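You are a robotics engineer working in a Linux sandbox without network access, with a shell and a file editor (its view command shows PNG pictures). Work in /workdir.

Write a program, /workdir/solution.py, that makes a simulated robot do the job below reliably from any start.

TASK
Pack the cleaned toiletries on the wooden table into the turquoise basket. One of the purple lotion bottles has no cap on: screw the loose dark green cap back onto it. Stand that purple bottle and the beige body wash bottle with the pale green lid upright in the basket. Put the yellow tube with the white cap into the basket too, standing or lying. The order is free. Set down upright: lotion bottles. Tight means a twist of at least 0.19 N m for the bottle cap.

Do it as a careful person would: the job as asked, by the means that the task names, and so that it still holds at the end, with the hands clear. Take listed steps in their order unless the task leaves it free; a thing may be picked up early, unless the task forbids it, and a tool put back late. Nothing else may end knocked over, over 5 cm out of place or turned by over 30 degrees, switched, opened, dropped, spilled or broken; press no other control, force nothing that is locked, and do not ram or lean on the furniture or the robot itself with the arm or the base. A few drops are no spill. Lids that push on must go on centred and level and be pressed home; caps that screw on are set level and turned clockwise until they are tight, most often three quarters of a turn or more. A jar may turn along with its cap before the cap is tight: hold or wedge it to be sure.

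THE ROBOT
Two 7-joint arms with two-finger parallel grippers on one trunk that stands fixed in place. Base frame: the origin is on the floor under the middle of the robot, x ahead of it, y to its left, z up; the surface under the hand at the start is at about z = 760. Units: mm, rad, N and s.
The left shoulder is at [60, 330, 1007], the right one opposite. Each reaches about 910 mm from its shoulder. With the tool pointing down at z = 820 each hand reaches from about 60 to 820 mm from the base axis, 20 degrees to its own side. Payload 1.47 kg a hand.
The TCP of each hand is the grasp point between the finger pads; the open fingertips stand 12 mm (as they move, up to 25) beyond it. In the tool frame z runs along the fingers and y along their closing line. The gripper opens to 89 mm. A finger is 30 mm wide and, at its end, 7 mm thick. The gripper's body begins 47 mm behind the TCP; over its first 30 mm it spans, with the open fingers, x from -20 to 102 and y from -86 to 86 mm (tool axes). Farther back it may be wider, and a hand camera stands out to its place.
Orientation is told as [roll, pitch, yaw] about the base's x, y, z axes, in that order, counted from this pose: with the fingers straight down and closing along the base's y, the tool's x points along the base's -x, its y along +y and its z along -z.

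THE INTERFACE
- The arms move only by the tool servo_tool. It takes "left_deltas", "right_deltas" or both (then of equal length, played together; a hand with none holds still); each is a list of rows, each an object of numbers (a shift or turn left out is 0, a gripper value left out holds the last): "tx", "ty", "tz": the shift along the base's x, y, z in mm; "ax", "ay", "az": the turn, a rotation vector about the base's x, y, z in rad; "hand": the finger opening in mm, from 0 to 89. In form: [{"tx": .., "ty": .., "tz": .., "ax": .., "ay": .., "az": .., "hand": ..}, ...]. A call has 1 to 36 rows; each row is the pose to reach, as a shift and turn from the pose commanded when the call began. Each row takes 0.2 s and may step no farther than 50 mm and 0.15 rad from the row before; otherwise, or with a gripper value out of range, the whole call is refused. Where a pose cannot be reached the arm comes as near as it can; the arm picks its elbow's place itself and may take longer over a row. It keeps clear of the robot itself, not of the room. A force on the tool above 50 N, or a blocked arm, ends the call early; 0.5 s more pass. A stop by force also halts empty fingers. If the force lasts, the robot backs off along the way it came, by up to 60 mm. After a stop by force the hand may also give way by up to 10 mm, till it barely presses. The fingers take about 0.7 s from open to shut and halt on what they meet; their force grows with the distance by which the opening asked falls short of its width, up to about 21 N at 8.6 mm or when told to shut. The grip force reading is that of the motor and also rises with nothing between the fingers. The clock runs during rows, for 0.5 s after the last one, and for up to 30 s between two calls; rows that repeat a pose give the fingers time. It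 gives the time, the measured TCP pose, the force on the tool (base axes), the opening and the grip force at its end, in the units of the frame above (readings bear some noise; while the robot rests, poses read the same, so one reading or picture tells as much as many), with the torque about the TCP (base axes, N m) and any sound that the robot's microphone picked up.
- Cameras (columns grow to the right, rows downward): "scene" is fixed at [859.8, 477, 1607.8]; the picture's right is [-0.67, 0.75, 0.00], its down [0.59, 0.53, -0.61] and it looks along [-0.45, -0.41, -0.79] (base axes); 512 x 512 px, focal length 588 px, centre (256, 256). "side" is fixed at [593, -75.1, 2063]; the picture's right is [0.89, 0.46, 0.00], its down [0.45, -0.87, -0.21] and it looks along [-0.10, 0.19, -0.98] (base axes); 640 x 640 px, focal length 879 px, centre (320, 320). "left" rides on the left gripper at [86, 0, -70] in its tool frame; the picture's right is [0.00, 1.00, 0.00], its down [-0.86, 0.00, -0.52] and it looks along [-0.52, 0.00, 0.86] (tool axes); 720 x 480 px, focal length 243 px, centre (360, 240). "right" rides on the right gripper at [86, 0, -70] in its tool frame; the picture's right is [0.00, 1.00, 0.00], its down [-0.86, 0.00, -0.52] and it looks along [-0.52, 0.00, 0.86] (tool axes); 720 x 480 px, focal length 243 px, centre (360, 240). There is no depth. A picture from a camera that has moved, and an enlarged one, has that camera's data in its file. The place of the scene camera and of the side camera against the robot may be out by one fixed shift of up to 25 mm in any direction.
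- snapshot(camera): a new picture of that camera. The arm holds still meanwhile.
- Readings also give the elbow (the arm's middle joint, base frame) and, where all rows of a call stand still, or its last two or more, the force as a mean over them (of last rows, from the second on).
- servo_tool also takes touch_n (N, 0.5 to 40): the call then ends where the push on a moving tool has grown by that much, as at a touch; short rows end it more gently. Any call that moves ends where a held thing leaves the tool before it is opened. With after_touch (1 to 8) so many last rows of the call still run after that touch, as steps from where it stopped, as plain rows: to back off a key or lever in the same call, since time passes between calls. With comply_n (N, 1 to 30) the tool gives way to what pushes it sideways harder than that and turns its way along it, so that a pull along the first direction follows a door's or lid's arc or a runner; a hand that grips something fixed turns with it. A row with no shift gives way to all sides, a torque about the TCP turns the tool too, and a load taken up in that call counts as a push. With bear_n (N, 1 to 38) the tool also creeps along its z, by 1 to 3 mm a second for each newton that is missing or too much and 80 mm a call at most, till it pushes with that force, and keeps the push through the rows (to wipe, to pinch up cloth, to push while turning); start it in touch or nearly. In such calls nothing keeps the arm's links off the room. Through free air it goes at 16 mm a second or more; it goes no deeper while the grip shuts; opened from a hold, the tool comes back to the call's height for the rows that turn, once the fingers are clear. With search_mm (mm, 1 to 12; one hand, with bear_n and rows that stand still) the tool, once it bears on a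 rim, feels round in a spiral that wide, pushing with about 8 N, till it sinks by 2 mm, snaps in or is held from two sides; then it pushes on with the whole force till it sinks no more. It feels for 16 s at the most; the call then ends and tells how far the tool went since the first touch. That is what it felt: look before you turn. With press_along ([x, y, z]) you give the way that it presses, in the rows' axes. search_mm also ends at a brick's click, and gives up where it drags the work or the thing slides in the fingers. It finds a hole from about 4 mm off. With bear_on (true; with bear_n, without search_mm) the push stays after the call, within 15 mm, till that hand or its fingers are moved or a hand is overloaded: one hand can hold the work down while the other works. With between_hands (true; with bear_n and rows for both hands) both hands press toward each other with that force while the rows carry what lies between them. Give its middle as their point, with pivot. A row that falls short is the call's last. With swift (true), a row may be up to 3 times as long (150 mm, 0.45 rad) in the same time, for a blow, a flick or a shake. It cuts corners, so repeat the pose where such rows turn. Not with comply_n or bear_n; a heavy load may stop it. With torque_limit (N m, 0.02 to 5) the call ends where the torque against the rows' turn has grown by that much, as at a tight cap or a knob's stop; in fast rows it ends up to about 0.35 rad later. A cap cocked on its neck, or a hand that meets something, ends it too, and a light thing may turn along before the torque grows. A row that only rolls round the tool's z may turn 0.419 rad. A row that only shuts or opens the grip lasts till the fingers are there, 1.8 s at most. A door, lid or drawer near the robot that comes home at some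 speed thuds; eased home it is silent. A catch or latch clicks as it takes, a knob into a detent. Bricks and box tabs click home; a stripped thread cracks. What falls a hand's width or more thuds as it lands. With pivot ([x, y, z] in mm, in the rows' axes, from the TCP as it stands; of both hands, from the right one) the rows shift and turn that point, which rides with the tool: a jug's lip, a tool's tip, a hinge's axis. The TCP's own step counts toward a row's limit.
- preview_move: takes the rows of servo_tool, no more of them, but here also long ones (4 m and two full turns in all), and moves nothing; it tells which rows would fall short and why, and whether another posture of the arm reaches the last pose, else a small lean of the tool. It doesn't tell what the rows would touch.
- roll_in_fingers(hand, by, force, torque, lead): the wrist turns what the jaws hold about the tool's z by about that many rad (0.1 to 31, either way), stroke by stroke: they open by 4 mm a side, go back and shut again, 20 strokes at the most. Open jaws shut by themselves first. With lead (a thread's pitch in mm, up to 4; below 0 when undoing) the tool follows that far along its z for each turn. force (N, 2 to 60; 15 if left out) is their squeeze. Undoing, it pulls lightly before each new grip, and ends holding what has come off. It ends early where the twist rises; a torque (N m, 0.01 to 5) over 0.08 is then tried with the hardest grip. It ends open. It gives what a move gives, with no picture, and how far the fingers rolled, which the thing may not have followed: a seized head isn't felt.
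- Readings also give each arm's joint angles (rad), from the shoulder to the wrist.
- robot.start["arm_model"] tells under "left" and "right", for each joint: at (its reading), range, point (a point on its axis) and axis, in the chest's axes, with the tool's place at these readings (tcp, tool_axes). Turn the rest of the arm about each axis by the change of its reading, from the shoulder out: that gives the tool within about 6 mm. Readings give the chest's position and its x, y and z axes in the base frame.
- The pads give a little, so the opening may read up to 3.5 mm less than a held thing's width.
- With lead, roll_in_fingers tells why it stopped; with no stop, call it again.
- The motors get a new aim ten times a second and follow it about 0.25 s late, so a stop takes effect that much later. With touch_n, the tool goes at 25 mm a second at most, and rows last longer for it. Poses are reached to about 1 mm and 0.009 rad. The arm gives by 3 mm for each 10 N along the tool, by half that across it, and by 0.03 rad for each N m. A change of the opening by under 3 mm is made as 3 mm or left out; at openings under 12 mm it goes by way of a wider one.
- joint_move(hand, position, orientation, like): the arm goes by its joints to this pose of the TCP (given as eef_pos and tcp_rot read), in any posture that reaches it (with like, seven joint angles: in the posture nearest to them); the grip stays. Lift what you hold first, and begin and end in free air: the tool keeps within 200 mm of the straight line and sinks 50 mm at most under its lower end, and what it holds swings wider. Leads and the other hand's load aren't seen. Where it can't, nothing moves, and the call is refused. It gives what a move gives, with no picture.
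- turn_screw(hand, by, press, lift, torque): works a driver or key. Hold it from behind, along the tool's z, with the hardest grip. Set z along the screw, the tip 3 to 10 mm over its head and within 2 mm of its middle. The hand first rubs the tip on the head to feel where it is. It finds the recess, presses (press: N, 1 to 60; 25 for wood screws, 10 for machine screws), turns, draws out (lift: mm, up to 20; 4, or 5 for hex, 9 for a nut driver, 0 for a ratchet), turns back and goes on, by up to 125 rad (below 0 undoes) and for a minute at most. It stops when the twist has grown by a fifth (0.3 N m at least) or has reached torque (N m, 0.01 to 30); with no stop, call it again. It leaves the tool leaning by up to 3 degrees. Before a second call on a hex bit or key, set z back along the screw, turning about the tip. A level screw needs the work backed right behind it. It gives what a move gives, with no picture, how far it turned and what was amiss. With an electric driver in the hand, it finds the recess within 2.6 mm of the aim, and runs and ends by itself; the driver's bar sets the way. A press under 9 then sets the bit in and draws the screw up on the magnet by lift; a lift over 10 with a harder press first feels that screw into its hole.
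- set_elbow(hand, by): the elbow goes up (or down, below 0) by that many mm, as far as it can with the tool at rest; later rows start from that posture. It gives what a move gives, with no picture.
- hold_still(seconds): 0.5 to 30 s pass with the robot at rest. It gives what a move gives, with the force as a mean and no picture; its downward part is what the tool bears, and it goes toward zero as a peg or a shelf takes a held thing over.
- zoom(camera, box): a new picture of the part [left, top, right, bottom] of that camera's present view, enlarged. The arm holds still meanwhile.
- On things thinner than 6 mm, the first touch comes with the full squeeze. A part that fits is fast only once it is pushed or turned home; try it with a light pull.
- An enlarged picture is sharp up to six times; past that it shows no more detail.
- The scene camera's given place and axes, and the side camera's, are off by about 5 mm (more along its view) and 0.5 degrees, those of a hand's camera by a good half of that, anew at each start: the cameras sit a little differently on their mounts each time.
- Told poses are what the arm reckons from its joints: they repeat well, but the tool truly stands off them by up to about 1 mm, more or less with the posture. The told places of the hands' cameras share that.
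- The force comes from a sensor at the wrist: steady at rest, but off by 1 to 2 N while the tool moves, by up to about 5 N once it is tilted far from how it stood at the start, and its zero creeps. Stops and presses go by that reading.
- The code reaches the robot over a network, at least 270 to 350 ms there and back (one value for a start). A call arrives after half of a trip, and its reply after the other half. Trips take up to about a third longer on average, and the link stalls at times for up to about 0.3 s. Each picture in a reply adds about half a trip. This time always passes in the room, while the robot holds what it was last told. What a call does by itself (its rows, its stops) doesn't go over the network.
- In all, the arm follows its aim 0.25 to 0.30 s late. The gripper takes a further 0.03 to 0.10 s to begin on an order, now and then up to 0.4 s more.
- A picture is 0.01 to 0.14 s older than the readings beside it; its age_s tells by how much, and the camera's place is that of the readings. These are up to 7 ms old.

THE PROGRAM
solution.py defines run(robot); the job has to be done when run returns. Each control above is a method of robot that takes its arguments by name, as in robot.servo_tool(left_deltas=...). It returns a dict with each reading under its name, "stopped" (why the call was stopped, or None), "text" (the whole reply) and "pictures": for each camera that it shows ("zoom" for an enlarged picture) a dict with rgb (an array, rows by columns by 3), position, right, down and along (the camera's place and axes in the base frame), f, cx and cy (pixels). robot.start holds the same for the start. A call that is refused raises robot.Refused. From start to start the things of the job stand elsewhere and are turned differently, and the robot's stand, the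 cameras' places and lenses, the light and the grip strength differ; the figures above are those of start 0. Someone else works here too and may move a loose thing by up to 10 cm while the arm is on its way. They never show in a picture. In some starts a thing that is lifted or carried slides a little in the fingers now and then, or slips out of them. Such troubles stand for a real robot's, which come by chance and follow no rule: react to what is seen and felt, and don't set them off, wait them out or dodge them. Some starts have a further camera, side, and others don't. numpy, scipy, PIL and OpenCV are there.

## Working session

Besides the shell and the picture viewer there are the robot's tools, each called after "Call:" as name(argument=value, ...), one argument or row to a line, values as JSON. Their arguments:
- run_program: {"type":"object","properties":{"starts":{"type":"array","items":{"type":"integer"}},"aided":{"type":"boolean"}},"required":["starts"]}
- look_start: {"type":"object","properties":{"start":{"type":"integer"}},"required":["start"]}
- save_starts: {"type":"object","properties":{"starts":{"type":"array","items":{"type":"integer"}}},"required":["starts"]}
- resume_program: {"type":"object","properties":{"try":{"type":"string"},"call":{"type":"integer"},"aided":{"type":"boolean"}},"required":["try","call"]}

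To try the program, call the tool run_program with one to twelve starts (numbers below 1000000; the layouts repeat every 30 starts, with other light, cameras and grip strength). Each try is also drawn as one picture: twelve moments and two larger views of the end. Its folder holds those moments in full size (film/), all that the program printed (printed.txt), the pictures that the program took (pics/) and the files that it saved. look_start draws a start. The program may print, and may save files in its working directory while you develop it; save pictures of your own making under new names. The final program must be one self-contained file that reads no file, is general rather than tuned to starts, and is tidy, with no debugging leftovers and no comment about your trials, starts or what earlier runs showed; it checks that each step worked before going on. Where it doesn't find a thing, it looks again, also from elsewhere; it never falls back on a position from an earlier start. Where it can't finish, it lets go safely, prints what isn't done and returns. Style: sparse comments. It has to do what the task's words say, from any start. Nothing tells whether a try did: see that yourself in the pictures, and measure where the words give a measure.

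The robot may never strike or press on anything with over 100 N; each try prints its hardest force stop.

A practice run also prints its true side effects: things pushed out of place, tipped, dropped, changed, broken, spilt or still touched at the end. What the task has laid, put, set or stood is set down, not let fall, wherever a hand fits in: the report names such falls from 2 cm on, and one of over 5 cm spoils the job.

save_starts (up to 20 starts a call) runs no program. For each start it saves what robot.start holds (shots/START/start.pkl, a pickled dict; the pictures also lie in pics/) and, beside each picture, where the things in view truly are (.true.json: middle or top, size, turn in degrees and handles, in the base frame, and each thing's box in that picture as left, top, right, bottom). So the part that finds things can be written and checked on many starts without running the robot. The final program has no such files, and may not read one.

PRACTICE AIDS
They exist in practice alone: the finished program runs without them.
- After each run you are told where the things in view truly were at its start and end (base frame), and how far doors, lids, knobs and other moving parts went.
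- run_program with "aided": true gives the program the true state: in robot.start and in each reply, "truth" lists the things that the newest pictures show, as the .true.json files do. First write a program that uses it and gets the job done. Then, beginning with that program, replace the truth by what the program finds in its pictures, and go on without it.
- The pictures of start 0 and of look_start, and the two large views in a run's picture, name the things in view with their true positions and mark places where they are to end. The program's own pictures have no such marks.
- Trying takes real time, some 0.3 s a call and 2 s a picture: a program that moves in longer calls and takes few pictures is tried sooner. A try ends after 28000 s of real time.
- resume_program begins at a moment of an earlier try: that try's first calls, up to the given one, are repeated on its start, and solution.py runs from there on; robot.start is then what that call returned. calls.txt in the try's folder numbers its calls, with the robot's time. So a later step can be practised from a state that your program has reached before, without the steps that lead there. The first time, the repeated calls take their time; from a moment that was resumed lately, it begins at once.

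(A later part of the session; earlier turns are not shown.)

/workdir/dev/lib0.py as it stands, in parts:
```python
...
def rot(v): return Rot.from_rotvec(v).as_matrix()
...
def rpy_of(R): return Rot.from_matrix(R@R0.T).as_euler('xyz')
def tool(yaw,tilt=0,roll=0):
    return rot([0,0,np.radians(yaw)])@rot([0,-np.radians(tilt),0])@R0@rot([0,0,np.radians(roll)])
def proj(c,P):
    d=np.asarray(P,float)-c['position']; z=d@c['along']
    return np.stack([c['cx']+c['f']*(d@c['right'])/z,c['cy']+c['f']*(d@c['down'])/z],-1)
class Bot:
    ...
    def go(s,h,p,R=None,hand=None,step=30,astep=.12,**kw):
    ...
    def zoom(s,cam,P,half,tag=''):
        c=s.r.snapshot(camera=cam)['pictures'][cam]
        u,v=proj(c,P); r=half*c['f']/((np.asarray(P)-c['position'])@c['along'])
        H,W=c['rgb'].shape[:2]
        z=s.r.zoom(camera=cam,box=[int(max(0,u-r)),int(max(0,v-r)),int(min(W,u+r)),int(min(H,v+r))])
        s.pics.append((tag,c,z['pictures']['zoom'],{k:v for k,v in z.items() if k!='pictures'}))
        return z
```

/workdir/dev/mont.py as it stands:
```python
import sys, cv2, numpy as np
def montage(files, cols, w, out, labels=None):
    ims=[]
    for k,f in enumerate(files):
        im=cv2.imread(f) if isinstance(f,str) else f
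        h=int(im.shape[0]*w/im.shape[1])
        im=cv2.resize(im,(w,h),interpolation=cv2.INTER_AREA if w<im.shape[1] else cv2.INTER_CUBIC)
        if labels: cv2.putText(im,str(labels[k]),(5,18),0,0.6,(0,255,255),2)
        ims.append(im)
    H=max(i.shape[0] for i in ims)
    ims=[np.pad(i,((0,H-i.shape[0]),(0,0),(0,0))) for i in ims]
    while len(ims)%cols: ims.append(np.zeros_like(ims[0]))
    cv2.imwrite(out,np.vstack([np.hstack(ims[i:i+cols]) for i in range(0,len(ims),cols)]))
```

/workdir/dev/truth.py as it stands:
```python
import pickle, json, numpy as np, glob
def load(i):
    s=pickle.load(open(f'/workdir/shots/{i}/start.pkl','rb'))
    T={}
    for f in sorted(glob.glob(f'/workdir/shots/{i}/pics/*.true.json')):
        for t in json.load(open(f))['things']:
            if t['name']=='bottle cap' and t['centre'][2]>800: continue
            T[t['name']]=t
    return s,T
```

View /workdir/view/a.png

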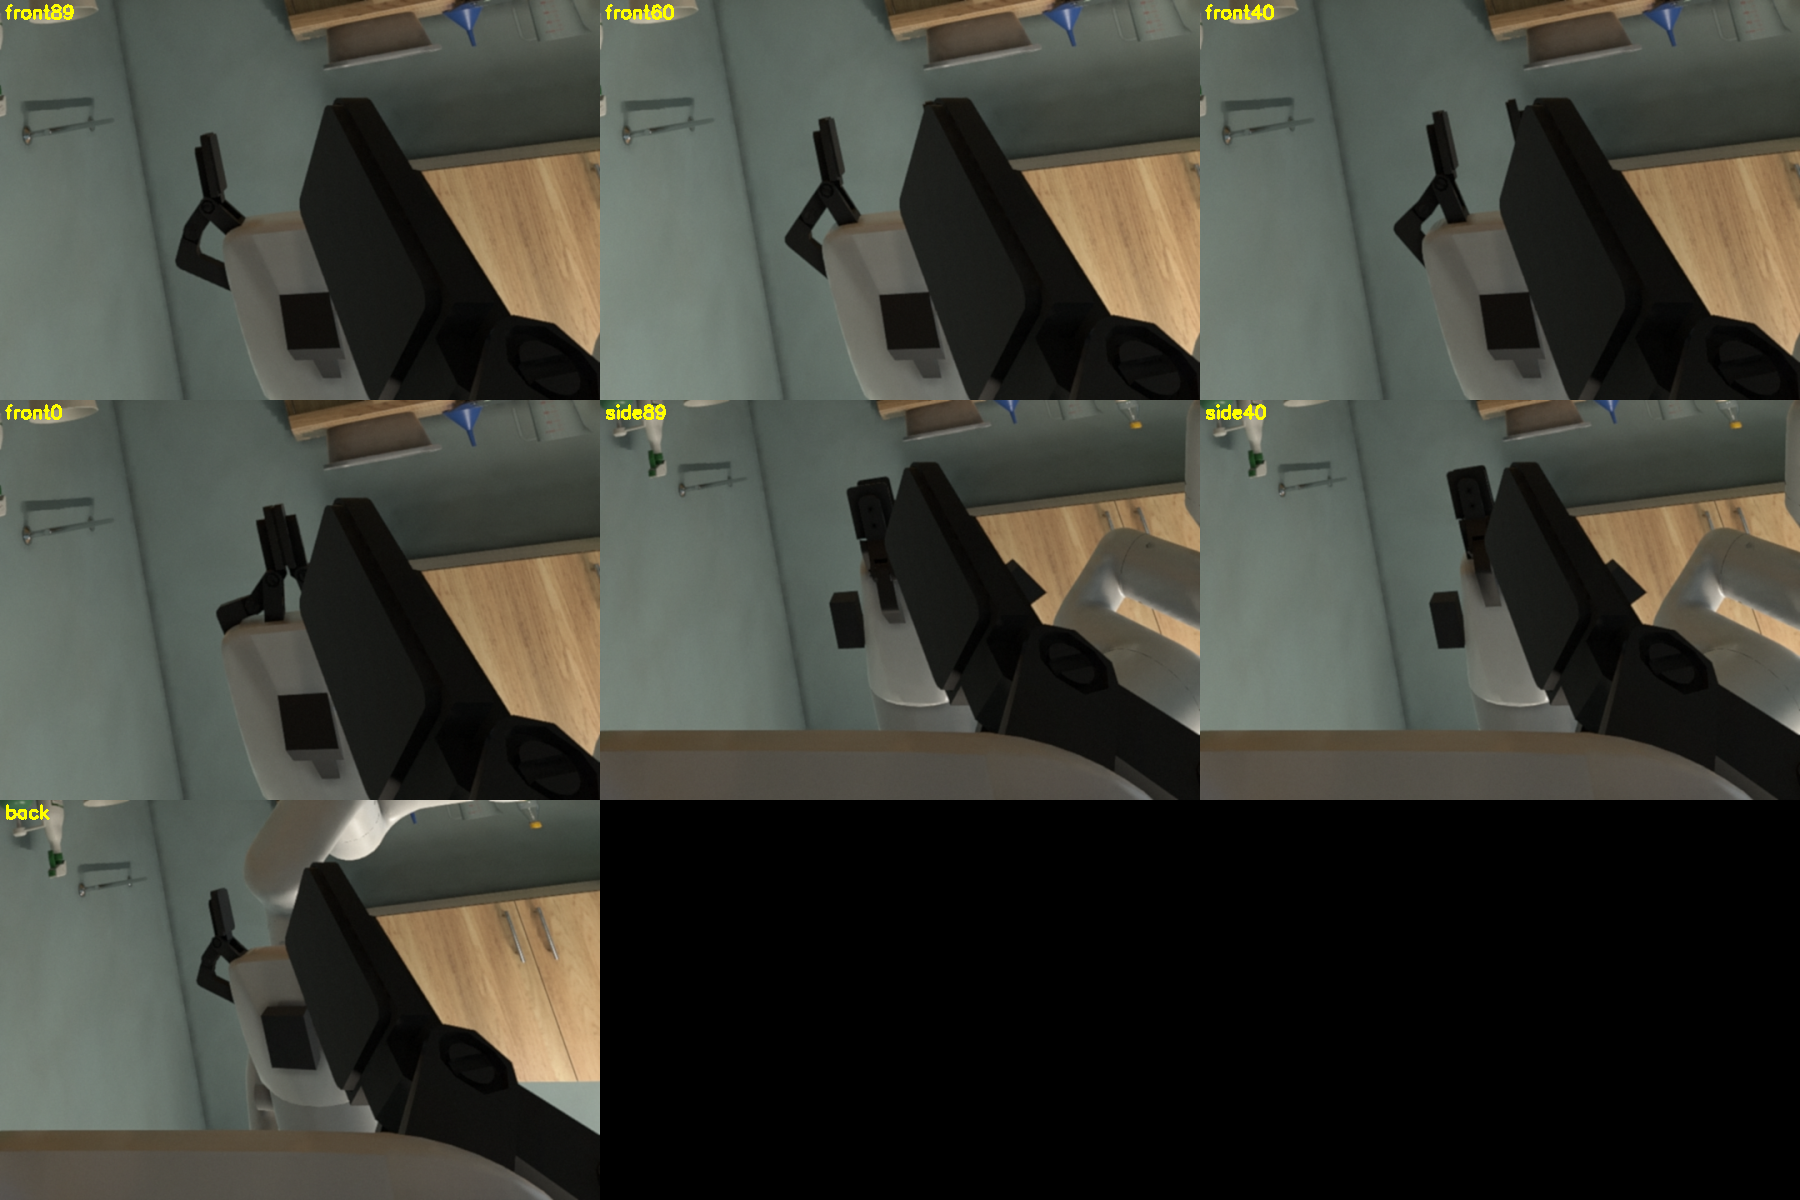

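View /workdir/view/b.png

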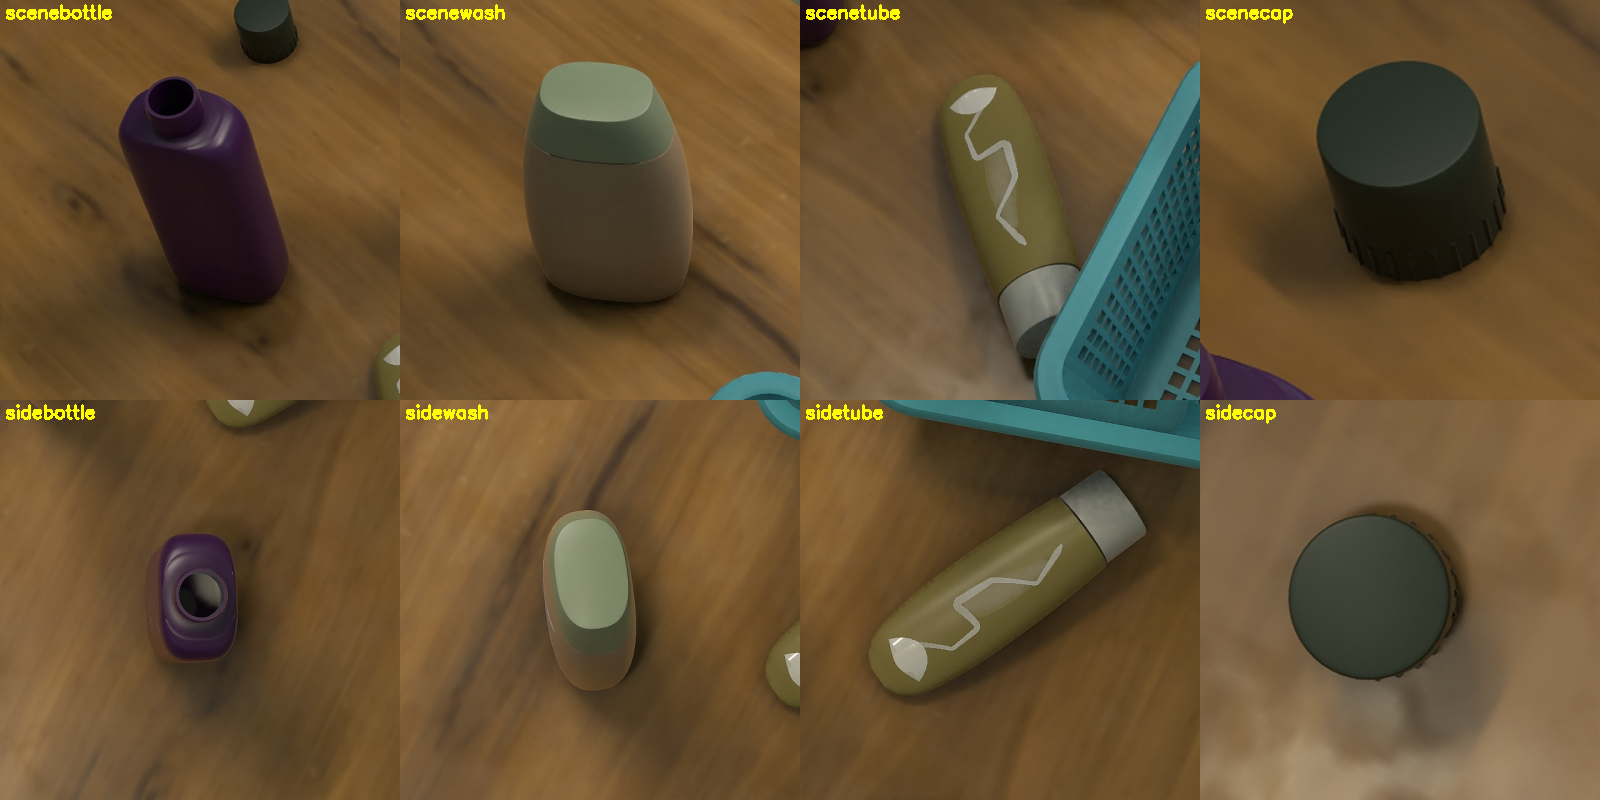

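```bash
cd /workdir; cat > /tmp/a.py <<'E'
import sys; sys.path.insert(0,'/workdir/dev')
from truth import *; from lib0 import *
np.set_printoptions(precision=3,suppress=True,linewidth=150)
for i in (0,5):
  s,T=load(i)
  for h in('left','right'):
    m=s['arm_model'][h]; P=np.array(m['point']); A=np.array(m['axis']); t=np.array(m['tcp']); R=np.array(m['tool_axes']).T
    for j in range(7):
        Q=rot(-A[j]/np.linalg.norm(A[j])*m['at'][j])
        P[j+1:]=(P[j+1:]-P[j])@Q.T+P[j]; A[j+1:]=A[j+1:]@Q.T; t=Q@(t-P[j])+P[j]; R=Q@R
    print(h); print(np.c_[P-P[0],A].round(2)); print(t-P[0],R.T.ravel())
E
python3 /tmp/a.py; cat runs/003_start0/calls.txt | cut -c1-150 | head -8
```

```text
left
[[   0.      0.      0.      0.      0.     -1.  ]
 [   0.      0.      0.     -0.      1.      0.  ]
 [   0.03    0.01  293.03    0.     -0.     -1.  ]
 [  52.47    0.03  293.01   -0.      1.      0.  ]
 [ -25.02    0.02  635.52    0.      0.     -1.  ]
 [ -25.02    0.02  635.52    0.      1.     -0.  ]
 [-100.98    0.05  732.52    0.     -0.     -1.  ]]
[-100.901    0.106  882.32 ] [-1. -0. -0.  0. -1.  0. -0.  0.  1.]
right
[[   0.      0.      0.      0.      0.      1.  ]
 [   0.      0.      0.     -0.      1.      0.  ]
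 [  -0.04   -0.    293.02    0.      0.      1.  ]
 [  52.51    0.03  293.01   -0.      1.      0.  ]
 [ -24.88    0.01  635.56    0.      0.      1.  ]
 [ -24.88    0.01  635.56    0.      1.     -0.  ]
 [-100.87    0.02  732.51    0.      0.      1.  ]]
[-100.812    0.03   882.312] [-1. -0.  0.  0. -1.  0.  0.  0.  1.]
left
[[   0.      0.      0.      0.      0.     -1.  ]
 [   0.      0.      0.     -0.      1.      0.  ]
 [   0.01   -0.01  293.03    0.      0.     -1.  ]
 [  52.49    0.03  292.96   -0.      1.     -0.  ]
 [ -25.06   -0.02  635.42    0.      0.     -1.  ]
 [ -25.06   -0.02  635.42   -0.      1.      0.  ]
 [-101.12    0.01  732.39    0.      0.     -1.  ]]
[-101.185   -0.049  882.193] [-1. -0. -0.  0. -1. -0. -0. -0.  1.]
right
[[   0.      0.      0.      0.      0.      1.  ]
 [   0.      0.      0.     -0.      1.      0.  ]
 [   0.03    0.02  293.01    0.      0.      1.  ]
 [  52.48   -0.02  292.96   -0.      1.     -0.  ]
 [ -25.1    -0.02  635.49    0.     -0.      1.  ]
 [ -25.1    -0.02  635.49   -0.      1.     -0.  ]
 [-101.13    0.01  732.5    -0.     -0.      1.  ]]
[-101.187    0.097  882.298] [-1. -0. -0.  0. -1. -0. -0. -0.  1.]
1 2.1 s servo_tool
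2 3.9 s servo_tool
3 7.5 s servo_tool
4 7.8 s preview_move
5 8.1 s preview_move
6 11.8 s servo_tool
7 13.6 s hold_still
8 13.9 s snapshot
```

```bash
cd /workdir; cat > dev/kin0.py <<'E'
import numpy as np
SH={'left':np.array([60.,330,1007]),'right':np.array([60.,-330,1007])}
SG={'left':np.array([-1,1,-1,1,-1,1,-1.]),'right':np.ones(7)}
LO=np.array([-3.054,-2.024,-3.054,-0.05,-3.054,-1.658,-3.054]); HI=np.array([3.054,2.059,3.054,3.159,3.054,3.106,3.054])
def Rz(a):
    c,s=np.cos(a),np.sin(a); o=np.zeros_like(c)
    return np.stack([c,-s,o,s,c,o,o,o,o+1],-1).reshape(np.shape(a)+(3,3))
def Ry(a):
    c,s=np.cos(a),np.sin(a); o=np.zeros_like(c)
    return np.stack([c,o,s,o,o+1,o,-s,o,c],-1).reshape(np.shape(a)+(3,3))
RT=np.diag([-1.,-1,1])
def fk(h,q):
    q=np.asarray(q)*SG[h]
    R3=Rz(q[...,0])@Ry(q[...,1])@Rz(q[...,2]); E=SH[h]+R3@[52.5,0,293]
    R4=R3@Ry(q[...,3]); W=E+R4@[-77.5,0,342.5]
    R6=R4@Rz(q[...,4])@Ry(q[...,5]); p=W+R6@[-76,0,246.8]
    return p,R6@Rz(q[...,6])@RT,E,W
def ik(h,p,R,n=122):
    q7=np.linspace(-3.04,3.04,n)
    R6=R@RT@Rz(-q7); w=p-R6@[-76,0,246.8]-SH[h]; d=np.linalg.norm(w,axis=-1)
    L1,L2=297.67,351.16
    c=(d*d-L1*L1-L2*L2)/(2*L1*L2); ok=abs(c)<1
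    q7,R6,w,d,c=q7[ok],R6[ok],w[ok],d[ok],c[ok]
    q4=np.arccos(c)+0.3998
    w3=Ry(q4)@[-77.5,0,342.5]+[52.5,0,293]; al=np.arctan2(w3[:,0],w3[:,2]); g=q4-al
    nn=w/d[:,None]; a6=R6[:,:,1]; na=(nn*a6).sum(-1); e1=a6-na[:,None]*nn; s=np.linalg.norm(e1,axis=-1); e1/=s[:,None]; e2=np.cross(nn,e1)
    cp=-na/np.tan(g)/s; out=[]
    for sg in(1,-1):
        sp=sg*np.sqrt(np.clip(1-cp*cp,0,1)); m=cp[:,None]*e1+sp[:,None]*e2
        R3=np.stack([m,np.cross(nn,m),nn],-1)@Ry(-al)
        Q=(R3@Ry(q4)).transpose(0,2,1)@R6
        q5=np.arctan2(-Q[:,0,1],Q[:,1,1]); q6=np.arctan2(-Q[:,2,0],Q[:,2,2]); q6=np.where(q6<-2.4,q6+2*np.pi,q6)
        for t in(1,-1):
            q2=t*np.arccos(np.clip(R3[:,2,2],-1,1)); q1=np.arctan2(t*R3[:,1,2],t*R3[:,0,2]); q3=np.arctan2(t*R3[:,2,1],-t*R3[:,2,0])
            q=np.stack([q1,q2,q3,q4,q5,q6,q7],-1)[abs(cp)<1]*SG[h]
            out.append(q[((q>LO)&(q<HI)).all(-1)])
    return np.concatenate(out)
E
cat > /tmp/a.py <<'E'
import sys; sys.path.insert(0,'/workdir/dev')
from truth import *; from lib0 import *; from kin0 import *
np.set_printoptions(precision=2,suppress=True,linewidth=150)
for i in range(6):
  s,T=load(i)
  for h in('left','right'):
    q=np.array(s[h+'_joint angles']); p,R,E,W=fk(h,q)
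    Q=ik(h,p,R); e=np.abs(fk(h,Q)[0]-p).max()
    print(h,q,p-s[h+'_eef_pos'],E-s[h+'_elbow'],len(Q),round(e,2),np.abs(Q-q).max(1).min().round(2))
for i in range(30):
    s,T=load(i); t=T['sun lotion tube']; y=np.radians(t['yaw']); u=np.array([np.sin(y),-np.cos(y),0.087]); c=np.array(t['centre'])
    o=[]
    for h in('left','right'):
        d=c-SH[h]; ang=np.degrees(np.arccos(u[:2]@d[:2]/np.linalg.norm(d[:2])))
        o.append(f"{h} tail {np.linalg.norm(c-62*u-SH[h]):.0f} mid {np.linalg.norm(d):.0f} cap {np.linalg.norm(c+62*u-SH[h]):.0f} ang {ang:.0f}")
    b=np.array(T['slim lotion bottle']['centre']); k=np.array(T['plastic basket']['centre'])
    print(i,' | '.join(o),'| bottle',[round(np.linalg.norm((b-SH[h])[:2])) for h in SH],'basket',[round(np.linalg.norm((k-SH[h])[:2])) for h in SH])
E
python3 /tmp/a.py
```

```text
left [ 1.46 -0.86 -0.69  1.97 -0.53  1.86 -2.35] [ 0.01 -0.14  0.64] [-0.3  -0.42  0.68] 178 0.0 0.02
right [ 0.83 -0.26 -0.16  1.83 -0.04  1.57 -2.47] [-0.18 -0.07 -0.26] [ 0.11 -0.12 -0.31] 92 0.0 0.08
left [ 1.33 -0.48 -0.56  1.85 -0.25  1.7  -2.34] [-0.25 -0.19 -0.41] [-0.2  -0.45 -0.13] 118 0.0 0.01
right [ 0.99 -0.19 -0.47  1.96 -0.09  1.36 -2.59] [-0.24  0.67 -0.15] [ 0.7   0.46 -0.27] 130 0.0 0.04
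left [ 0.84 -0.34 -0.2   1.9  -0.07  1.57 -2.49] [-0.2  -0.59 -0.05] [-0.18 -0.67 -0.46] 118 0.0 0.01
right [ 1.19 -0.55 -0.48  2.05 -0.24  1.58 -2.37] [ 0.42 -0.2  -0.16] [-0.08 -0.39 -0.34] 174 0.0 0.03
left [ 1.45 -0.76 -0.79  2.11 -0.52  1.61 -2.35] [ 0.32 -0.1   0.05] [-0.16  0.03 -0.14] 176 0.0 0.02
right [ 1.01 -0.4  -0.34  1.94 -0.13  1.57 -2.45] [-0.14  0.11  0.05] [ 0.07 -0.37  0.32] 137 0.0 0.04
left [ 1.14 -0.49 -0.44  1.94 -0.2   1.65 -2.41] [ 0.08 -0.09  0.14] [-0.04  0.01 -0.17] 142 0.0 0.05
right [ 1.42 -0.53 -0.83  2.09 -0.39  1.43 -2.42] [-0.07  0.35  0.25] [ 0.21 -0.47 -0.28] 149 0.0 0.03
left [ 1.09 -0.55 -0.42  2.07 -0.21  1.57 -2.42] [0.53 0.22 0.8 ] [-0.12 -0.15  0.  ] 180 0.0 0.05
right [ 1.45 -0.45 -0.85  2.03 -0.34  1.44 -2.44] [-0.05  0.26  0.38] [ 0.37  0.31 -0.12] 134 0.0 0.0
0 left tail 655 mid 660 cap 671 ang 81 | right tail 748 mid 799 cap 852 ang 25 | bottle [679, 680] basket [546, 866]
1 left tail 916 mid 969 cap 1023 ang 24 | right tail 778 mid 796 cap 819 ang 68 | bottle [675, 626] basket [599, 889]
2 left tail 937 mid 955 cap 975 ang 70 | right tail 759 mid 730 cap 705 ang 116 | bottle [815, 709] basket [753, 966]
3 left tail 809 mid 828 cap 850 ang 68 | right tail 818 mid 786 cap 758 ang 119 | bottle [681, 697] basket [707, 903]
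4 left tail 776 mid 833 cap 892 ang 2 | right tail 671 mid 701 cap 735 ang 54 | bottle [774, 778] basket [745, 930]
5 left tail 948 mid 945 cap 946 ang 90 | right tail 740 mid 779 cap 822 ang 44 | bottle [605, 641] basket [614, 820]
6 left tail 970 mid 1006 cap 1044 ang 51 | right tail 820 mid 877 cap 935 ang 9 | bottle [741, 526] basket [709, 973]
7 left tail 852 mid 891 cap 933 ang 45 | right tail 746 mid 738 cap 735 ang 94 | bottle [650, 776] basket [749, 1029]
8 left tail 673 mid 662 cap 656 ang 96 | right tail 707 mid 750 cap 797 ang 37 | bottle [675, 806] basket [674, 965]
9 left tail 1011 mid 1014 cap 1021 ang 84 | right tail 859 mid 900 cap 944 ang 43 | bottle [868, 669] basket [635, 869]
10 left tail 872 mid 811 cap 750 ang 180 | right tail 902 mid 860 cap 820 ang 132 | bottle [651, 651] basket [605, 881]
11 left tail 898 mid 953 cap 1009 ang 19 | right tail 998 mid 1053 cap 1109 ang 20 | bottle [754, 707] basket [713, 1003]
12 left tail 921 mid 966 cap 1012 ang 39 | right tail 810 mid 868 cap 926 ang 4 | bottle [800, 698] basket [682, 846]
13 left tail 924 mid 921 cap 923 ang 89 | right tail 761 mid 802 cap 845 ang 43 | bottle [940, 813] basket [701, 858]
14 left tail 782 mid 743 cap 706 ang 128 | right tail 644 mid 586 cap 528 ang 169 | bottle [873, 685] basket [628, 871]
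15 left tail 862 mid 829 cap 798 ang 121 | right tail 757 mid 773 cap 794 ang 70 | bottle [763, 605] basket [664, 828]
16 left tail 1017 mid 1050 cap 1085 ang 54 | right tail 823 mid 879 cap 936 ang 15 | bottle [809, 678] basket [794, 880]
17 left tail 924 mid 935 cap 950 ang 76 | right tail 900 mid 948 cap 997 ang 34 | bottle [879, 636] basket [709, 850]
18 left tail 852 mid 843 cap 838 ang 96 | right tail 705 mid 653 cap 602 ang 149 | bottle [808, 748] basket [769, 967]
19 left tail 864 mid 912 cap 962 ang 33 | right tail 978 mid 991 cap 1008 ang 74 | bottle [727, 685] basket [622, 797]
20 left tail 888 mid 853 cap 822 ang 122 | right tail 887 mid 827 cap 767 ang 170 | bottle [797, 659] basket [621, 798]
21 left tail 726 mid 723 cap 725 ang 89 | right tail 862 mid 813 cap 766 ang 142 | bottle [849, 786] basket [563, 902]
22 left tail 899 mid 845 cap 792 ang 150 | right tail 823 mid 766 cap 709 ang 159 | bottle [733, 739] basket [671, 834]
23 left tail 899 mid 885 cap 876 ang 100 | right tail 890 mid 838 cap 788 ang 147 | bottle [940, 782] basket [656, 902]
24 left tail 815 mid 838 cap 865 ang 63 | right tail 811 mid 783 cap 760 ang 114 | bottle [757, 555] basket [571, 878]
25 left tail 890 mid 829 cap 768 ang 179 | right tail 711 mid 672 cap 637 ang 127 | bottle [863, 765] basket [565, 819]
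26 left tail 722 mid 755 cap 791 ang 53 | right tail 857 mid 840 cap 827 ang 103 | bottle [762, 619] basket [459, 625]
27 left tail 905 mid 925 cap 949 ang 67 | right tail 858 mid 911 cap 965 ang 23 | bottle [870, 655] basket [698, 889]
28 left tail 861 mid 817 cap 775 ang 134 | right tail 735 mid 676 cap 617 ang 171 | bottle [582, 608] basket [708, 848]
29 left tail 946 mid 1004 cap 1063 ang 9 | right tail 868 mid 903 cap 941 ang 50 | bottle [750, 730] basket [648, 840]
```

```bash
cd /workdir; cat >> dev/lib0.py <<'E'
from kin0 import *
def best_q(b,h,p,R):
    Q=ik(h,np.array(p,float),R); q0=np.array(b.last[h+'_joint angles'])
    if not len(Q): return None
    E=fk(h,Q)[2]
    c=np.abs(Q-q0).sum(1)*.3-E[:,2]/100+2*np.clip(.4-np.minimum(Q-LO,HI-Q).min(1),0,1)/.4
    return Q[c.argmin()]
def jm(b,h,p,R):
    q=best_q(b,h,p,R)
    try:
        b.last=b.r.joint_move(hand=h,position=[float(x) for x in p],orientation=[float(x) for x in rpy_of(R)],like=None if q is None else [float(x) for x in q])
    except b.r.Refused as e:
        print('REFUSED',h,p,e); return False
    b.cmd[h]=(np.array(p,float),R)
    print('jm',h,np.round(p),np.round(q,2),b.last[h+'_joint angles'],b.last[h+'_eef_pos'],b.last['time_s'],b.last['stopped'],[l for l in b.last['text'].split('\n') if ':' not in l[:22]])
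    return True
def look_pose(cam,target,up=(0,0,1)):
    a=np.array(target,float)-cam; a/=np.linalg.norm(a); r=np.cross(a,up); r/=np.linalg.norm(r); d=np.cross(a,r)
    C=np.array([[0,1,0],[-.857,0,-.515],[-.515,0,.857]])
    R=np.stack([r,d,a],1)@C
    R=Rot.from_matrix(R).as_matrix()
    return np.array(cam)-R@[86,0,-70],R
E
cat > solution.py <<'E'
import sys; sys.path.insert(0,'/workdir/dev')
from lib0 import *
def run(robot):
    b=Bot(robot)
    jm(b,'left',[350,520,1100],tool(0))
    c=robot.start['pictures']['side']; a=c['along']; p=c['position']+a*900
    zt=np.array([.8,.6,0]); zt-=a*(zt@a); zt/=np.linalg.norm(zt)
    mid=p.copy(); p=p+zt*110
    R=np.stack([-a,np.cross(zt,-a),zt],1)
    jm(b,'right',p,R)
    for o in(89,60,40,0):
        b.go('right',p,R,hand=o); robot.hold_still(seconds=1)
        b.zoom('side',p-zt*60,110,f'front{o}')
    R=R@rot([0,0,np.pi/2])
    jm(b,'right',p,R)
    b.go('right',p,R,hand=40); robot.hold_still(seconds=1)
    b.zoom('side',p-zt*90,130,'side40')
    b.zoom('side',p-zt*250,330,'arm')
    b.go('right',p,R,hand=89)
    jm(b,'right',[400,-300,1100],tool(0))
    for name,c,yaw,half,dirs in(('bottle',[654,1,840],-61,100,(-61,-151)),('wash',[530,90,830],-55,90,(-55,-145)),('tube',[652,154,774],64,90,(-26,-116)),('cap',[540,-100,775],0,30,(-120,))):
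        for y in dirs:
            e=np.radians(48 if name=='tube' else 30)
            cam=np.array(c)+300*np.array([np.cos(np.radians(y))*np.cos(e),np.sin(np.radians(y))*np.cos(e),np.sin(e)])
            P,R=look_pose(cam,c,(0,0,-1))
            if best_q(b,'right',P,R) is None: print('no ik',name,y); continue
            if jm(b,'right',P+[0,0,80],R):
                b.go('right',P,R)
                b.zoom('right',c,half,name+str(y))
                b.go('right',P+[0,0,100],R)
    jm(b,'right',[500,-400,1100],tool(0))
    R=tool(-10,58,180); u=rot([0,0,np.radians(-10)])@np.array([np.cos(.2),0,-np.sin(.2)])
    R=tool(-10,61,180)
    jm(b,'right',SH['right']+u*800+[0,0,60],R)
    for d in(850,880,890,900,905,910):
        r=b.go('right',SH['right']+u*d,R,step=10)
        print(d,np.linalg.norm(r['right_eef_pos']-SH['right']).round(1),r['right_joint angles'],r['time_s'],r['right_ft_force'],r['text'].split('\n')[-3:])
    pickle.dump(b.pics,open('pics.pkl','wb'))
E
```

```text
(no output)
```

Call:
run_program(
  starts=[0],
)

```text
start 0: the program ran to its end; ended at 87 s after 60 calls; force stops 0; side effects: none; picture: runs/004_start0/film.png
truly, at the start (base frame, mm): slim lotion bottle middle [654.0, 1.0, 840.0], turned -61.0 degrees; basket top [606.0, 342.0, 764.0], turned -73.0 degrees; body wash bottle middle [530.0, 90.0, 821.0], turned -55.0 degrees; sun lotion tube middle [652.0, 154.0, 774.0], turned 154.0 degrees; plastic basket middle [606.0, 342.0, 800.0], turned -73.0 degrees; body wash bottle lid middle [530.0, 90.0, 889.0], turned to -0.0 degrees (shut 0.0, open 150.0); bottle cap middle [540.0, -100.0, 775.0], turned -90.0 degrees
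truly, at the end (base frame, mm): slim lotion bottle middle [654.0, 1.0, 840.0], turned -61.0 degrees; basket top [606.0, 342.0, 764.0], turned -73.0 degrees; body wash bottle middle [530.0, 90.0, 821.0], turned -55.0 degrees; sun lotion tube middle [652.0, 154.0, 774.0], turned 154.0 degrees; plastic basket middle [606.0, 342.0, 800.0], turned -73.0 degrees; tall lotion bottle middle [990.0, -247.0, 846.0], turned -90.0 degrees; wet wipe middle [578.0, -358.0, 783.0], its own corners [[658.0, -292.0, 783.0], [480.0, -322.0, 783.0], [487.0, -359.0, 784.0], [664.0, -329.0, 784.0]], 66% lying open; wipes pack flap middle [577.0, -353.0, 797.0], turned to -0.0 degrees (shut 0.0, open 176.0); wipes pack middle [577.0, -353.0, 778.0], turned -170.0 degrees; shampoo bottle middle [1004.0, -66.0, 833.0], turned -88.0 degrees; shampoo bottle lid middle [1004.0, -66.0, 915.0], turned to -0.0 degrees (shut 0.0, open 150.0)
truly, parts that move: body wash bottle lid turns from 0 (shut) to 150 (open) degrees: -0 at the start, -0 to -0 on the way, -0 at the end; wipes pack flap turns from 0 (shut) to 176 (open) degrees: -0 at the start, -0 to -0 on the way, -0 at the end; shampoo bottle lid turns from 0 (shut) to 150 (open) degrees: -0 at the start, -0 to -0 on the way, -0 at the end
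 -33. 1040.] [0.07 0.79 0.51 0.82 0.14 1.68 1.43] [0.075, 0.794, 0.51, 0.817, 0.145, 1.681, 1.433] [616.2, -33.3, 1040.4] 44.5 None []
jm right [ 407.    4. 1040.] [-0.27  0.25  1.33  1.74  2.6  -0.92  0.63] [-0.276, 0.237, 1.332, 1.744, 2.608, -0.913, 0.623] [406.0, 3.2, 1040.3] 52.5 None []
no ik tube -26
jm right [ 607.   61. 1025.] [0.49 0.6  0.16 1.11 0.01 1.28 2.64] [0.508, 0.592, 0.129, 1.11, 0.024, 1.276, 2.628] [606.5, 61.1, 1025.1] 60.9 None []
jm right [ 465. -230.  985.] [ 0.51 -0.43 -0.41  2.5   0.35  0.75  1.98] [0.503, -0.426, -0.398, 2.505, 0.353, 0.752, 1.983] [464.5, -230.6, 985.6] 67.5 None []
jm right [ 500 -400 1100] [ 1.49  0.45 -1.95  1.76  0.41  1.56  2.64] [1.443, 0.497, -1.948, 1.754, 0.464, 1.585, 2.599] [499.5, -400.3, 1100.8] 74.3 None []
jm right [ 832. -466.  908.] [ 0.01  0.86 -0.39  1.55 -0.59 -0.39  0.78] [0.012, 0.857, -0.401, 1.55, -0.593, -0.386, 0.784] [832.1, -466.5, 908.3] 77.5 None []
850 849.9 [-0.098, 1.155, -0.29, 1.176, -0.564, -0.309, 0.756] 80.2 [-0.6, 0.3, 0.4] ["right joints allow a turn about the tool's z of: [5.585, -5.585]", 'chest position: [-0.0, 0.1, 1007.0]', 'chest axes: [[1.0, 0.0, 0.0], [0.0, 1.0, 0.0], [0.0, 0.0, 1.0]]']
880 879.9 [-0.216, 1.293, -0.075, 0.904, -0.63, -0.152, 0.66] 81.8 [-0.2, 0.5, 0.5] ["right joints allow a turn about the tool's z of: [4.189, -4.189]", 'chest position: [-0.0, 0.1, 1007.0]', 'chest axes: [[1.0, 0.0, 0.0], [0.0, 1.0, -0.0001], [0.0, 0.0001, 1.0]]']
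890 889.9 [-0.248, 1.363, 0.019, 0.784, -0.635, -0.086, 0.586] 83.0 [-0.5, 0.0, -0.2] ["right joints allow a turn about the tool's z of: [3.84, -3.84]", 'chest position: [-0.0, 0.1, 1007.0]', 'chest axes: [[1.0, 0.0, 0.0], [0.0, 1.0, 0.0], [0.0, 0.0, 1.0]]']
900 900.3 [-0.271, 1.468, 0.148, 0.613, -0.616, 0.005, 0.452] 84.2 [-0.2, 0.5, 0.2] ["right joints allow a turn about the tool's z of: [3.665, -3.665]", 'chest position: [-0.0, 0.1, 1007.0]', 'chest axes: [[1.0, 0.0, 0.0], [0.0, 1.0, 0.0], [0.0, 0.0, 1.0]]']
905 904.9 [-0.264, 1.548, 0.227, 0.476, -0.576, 0.07, 0.339] 85.4 [-0.2, 0.4, 0.0] ["right joints allow a turn about the tool's z of: [3.491, -3.491]", 'chest position: [-0.0, 0.1, 1007.0]', 'chest axes: [[1.0, 0.0, 0.0], [0.0, 1.0, 0.0], [0.0, 0.0, 1.0]]']
910 906.0 [-0.246, 1.611, 0.265, 0.365, -0.518, 0.119, 0.246] 86.6 [-0.3, 0.0, 0.3] ["right joints allow a turn about the tool's z of: [3.316, -3.316]", 'chest position: [-0.0, 0.1, 1007.0]', 'chest axes: [[1.0, 0.0, 0.0], [0.0, 1.0, 0.0], [0.0, 0.0, 1.0]]']
```

```bash
cd /workdir; head -12 runs/004_start0/printed.txt | cut -c1-220; cat > /tmp/a.py <<'E'
import sys; sys.path.insert(0,'/workdir/dev')
from mont import *; from lib0 import *; import pickle,glob
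P=pickle.load(open('/workdir/runs/004_start0/pics.pkl','rb'))
print([p[0] for p in P])
ims=[]
for tag,c,z,r in P[:5]:
    p=np.array(r['right_eef_pos']); R=Rof(r['right_tcp_rot']); k=1 if tag.startswith('front') else 0
    S=3.;a=np.arange(-110*S,110*S)/S; b=np.arange(-200*S if k==0 else -120*S,40*S)/S
    A,B=np.meshgrid(a,b)
    uv=proj(z,p+A[...,None]*R[:,k]+B[...,None]*R[:,2]).astype(np.float32)
    im=cv2.remap(z['rgb'][...,::-1].copy(),uv[...,0],uv[...,1],cv2.INTER_CUBIC)
    im=(255*(im/255.)**.55).astype(np.uint8); o=im.copy()
    for v in range(-100,101,20):
        cv2.line(o,(int((v+110)*S),0),(int((v+110)*S),2000),(0,255,255) if v else (0,0,255),1); cv2.putText(im,str(v),(int((v+110)*S)+2,im.shape[0]-4),0,.4,(0,0,255),1)
    for v in range(-200,41,20):
        cv2.line(o,(0,int((v-b[0])*S)),(2000,int((v-b[0])*S)),(0,255,255) if v else (0,0,255),1); cv2.putText(im,str(v),(0,int((v-b[0])*S)-2),0,.4,(0,0,255),1)
    ims.append(cv2.addWeighted(im,.7,o,.3,0))
cv2.imwrite('/workdir/view/a.png',np.vstack([np.hstack(ims[:2]),np.hstack(ims[2:4]),np.hstack([ims[4],cv2.resize(P[5][2]['rgb'][...,::-1].copy(),(660,720))])]))
E
python3 /tmp/a.py
```

```text
jm left [ 350  520 1100] [ 1.4  -1.41 -0.7   1.95 -0.98  2.26 -2.64] [1.363, -1.372, -0.721, 1.955, -0.955, 2.224, -2.665] [350.2, 518.4, 1100.9] 2.3 None []
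jm right [ 594.  158. 1187.] [ 0.89  0.42 -0.08  1.82  0.28 -0.71  0.03] [0.01, 0.93, 1.435, 1.689, 0.469, -0.977, -1.122] [594.2, 158.1, 1186.4] 6.2 None []
jm right [ 594.  158. 1187.] [ 0.09  0.7   1.13  1.73  0.47 -0.88  0.78] [0.106, 0.684, 1.105, 1.733, 0.475, -0.878, 0.799] [594.0, 158.1, 1186.9] 25.5 None []
jm right [ 400 -300 1100] [-1.19 -0.82  0.79  2.05  0.55  1.71  2.64] [-1.171, -0.805, 0.787, 2.053, 0.536, 1.702, 2.656] [400.0, -300.2, 1100.3] 35.9 None []
no ik bottle -61
jm right [ 522.  -72. 1050.] [-0.81 -0.5   1.15  2.14  0.73  0.8   2.64] [-0.799, -0.494, 1.152, 2.142, 0.714, 0.791, 2.653] [522.1, -71.4, 1049.9] 38.0 None []
jm right [ 616.  -33. 1040.] [0.07 0.79 0.51 0.82 0.14 1.68 1.43] [0.075, 0.794, 0.51, 0.817, 0.145, 1.681, 1.433] [616.2, -33.3, 1040.4] 44.5 None []
jm right [ 407.    4. 1040.] [-0.27  0.25  1.33  1.74  2.6  -0.92  0.63] [-0.276, 0.237, 1.332, 1.744, 2.608, -0.913, 0.623] [406.0, 3.2, 1040.3] 52.5 None []
no ik tube -26
jm right [ 607.   61. 1025.] [0.49 0.6  0.16 1.11 0.01 1.28 2.64] [0.508, 0.592, 0.129, 1.11, 0.024, 1.276, 2.628] [606.5, 61.1, 1025.1] 60.9 None []
jm right [ 465. -230.  985.] [ 0.51 -0.43 -0.41  2.5   0.35  0.75  1.98] [0.503, -0.426, -0.398, 2.505, 0.353, 0.752, 1.983] [464.5, -230.6, 985.6] 67.5 None []
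jm right [ 500 -400 1100] [ 1.49  0.45 -1.95  1.76  0.41  1.56  2.64] [1.443, 0.497, -1.948, 1.754, 0.464, 1.585, 2.599] [499.5, -400.3, 1100.8] 74.3 None []
['front89', 'front60', 'front40', 'front0', 'side40', 'arm', 'bottle-151', 'wash-55', 'wash-145', 'tube-116', 'cap-120']Traceback (most recent call last):
  File "/tmp/a.py", line 7, in <module>
    p=np.array(r['right_eef_pos']); R=Rof(r['right_tcp_rot']); k=1 if tag.startswith('front') else 0
               ~^^^^^^^^^^^^^^^^^
KeyError: 'right_eef_pos'
```

View /workdir/view/a.png

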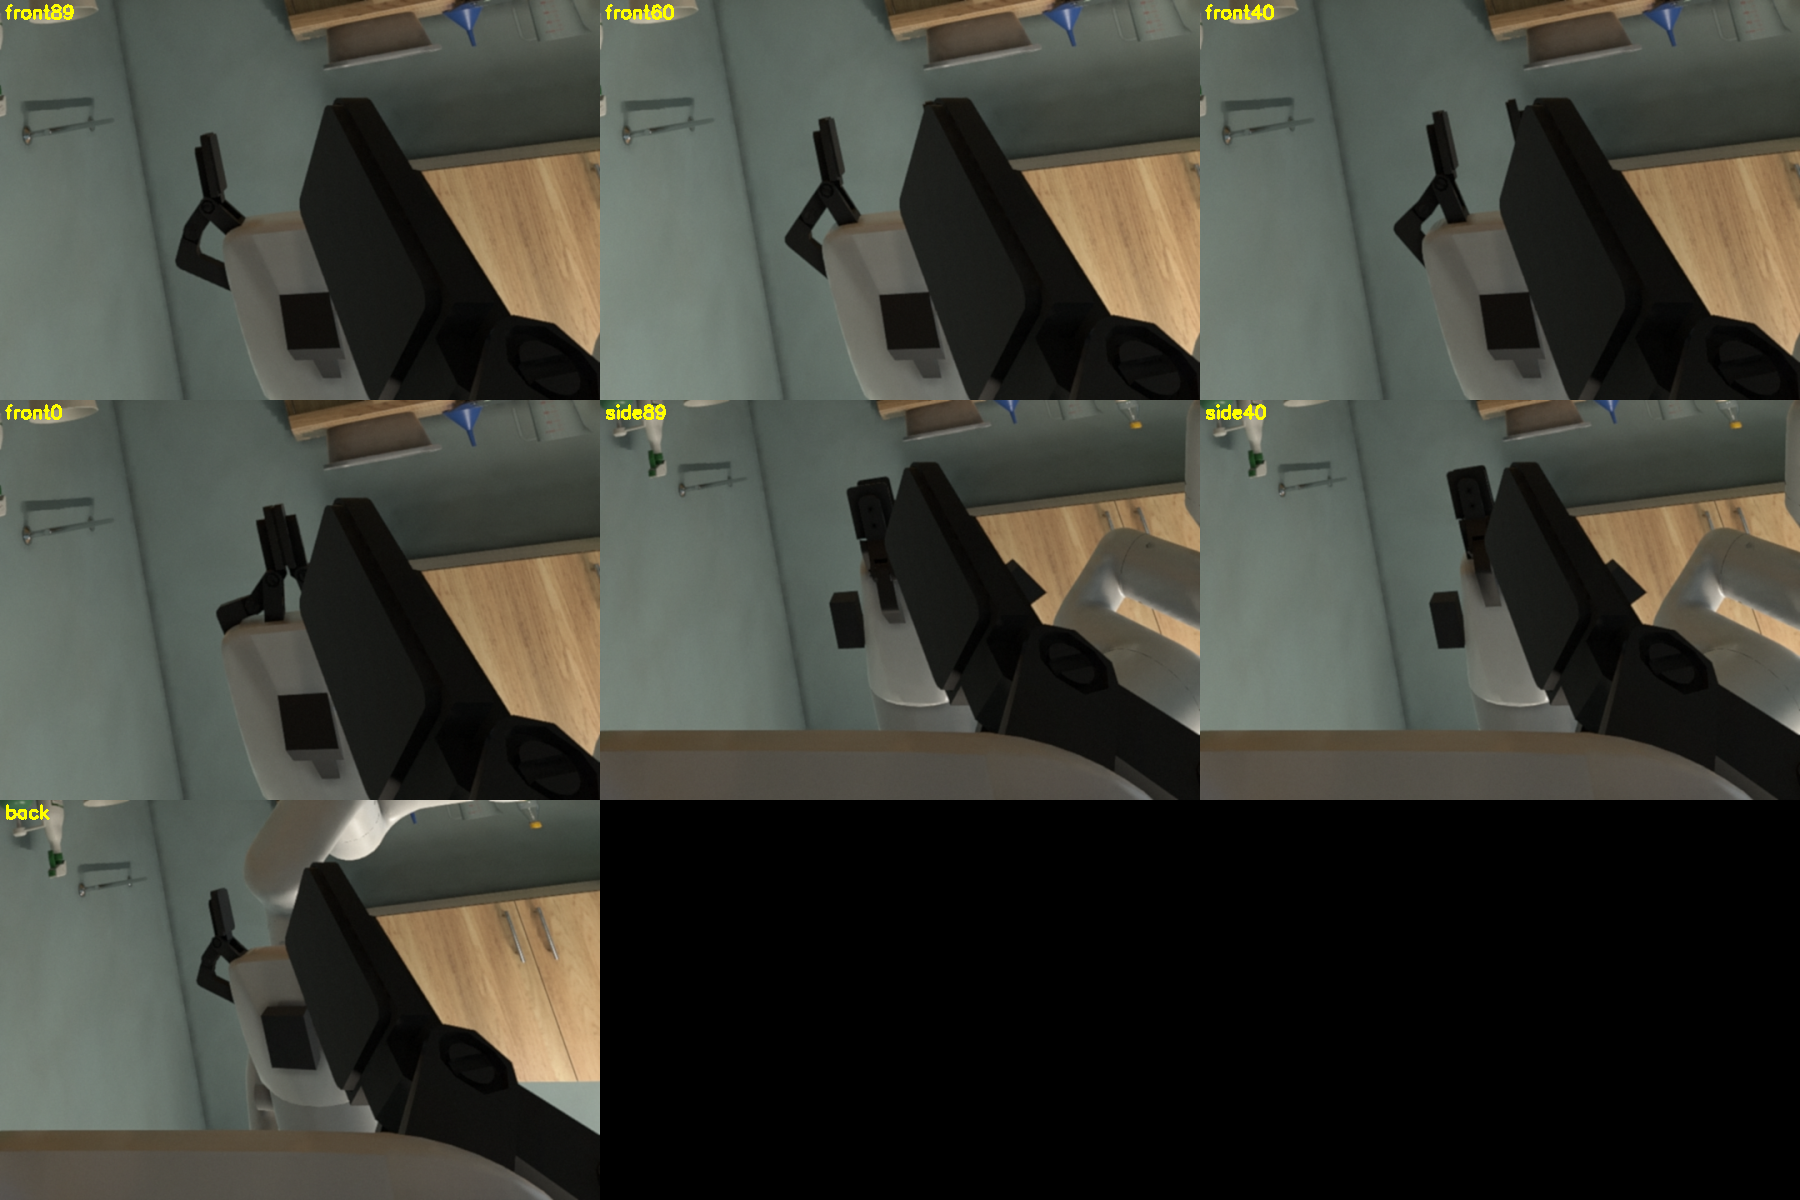

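```bash
cd /workdir; python3 - <<'E'
s=open('/tmp/a.py').read()
s=s.replace("p=np.array(r['right_eef_pos']); R=Rof(r['right_tcp_rot']); k=1 if tag.startswith('front') else 0",
"""a=c['along']; zt=np.array([.8,.6,0]); zt-=a*(zt@a); zt/=np.linalg.norm(zt); p=c['position']+a*900+zt*110; R=np.stack([-a,np.cross(zt,-a),zt],1); k=1 if tag.startswith('front') else 0
    if k==0: R=R@rot([0,0,np.pi/2])""")
open('/tmp/a.py','w').write(s)
E
rm view/a.png; python3 /tmp/a.py
```

```text
['front89', 'front60', 'front40', 'front0', 'side40', 'arm', 'bottle-151', 'wash-55', 'wash-145', 'tube-116', 'cap-120']
```

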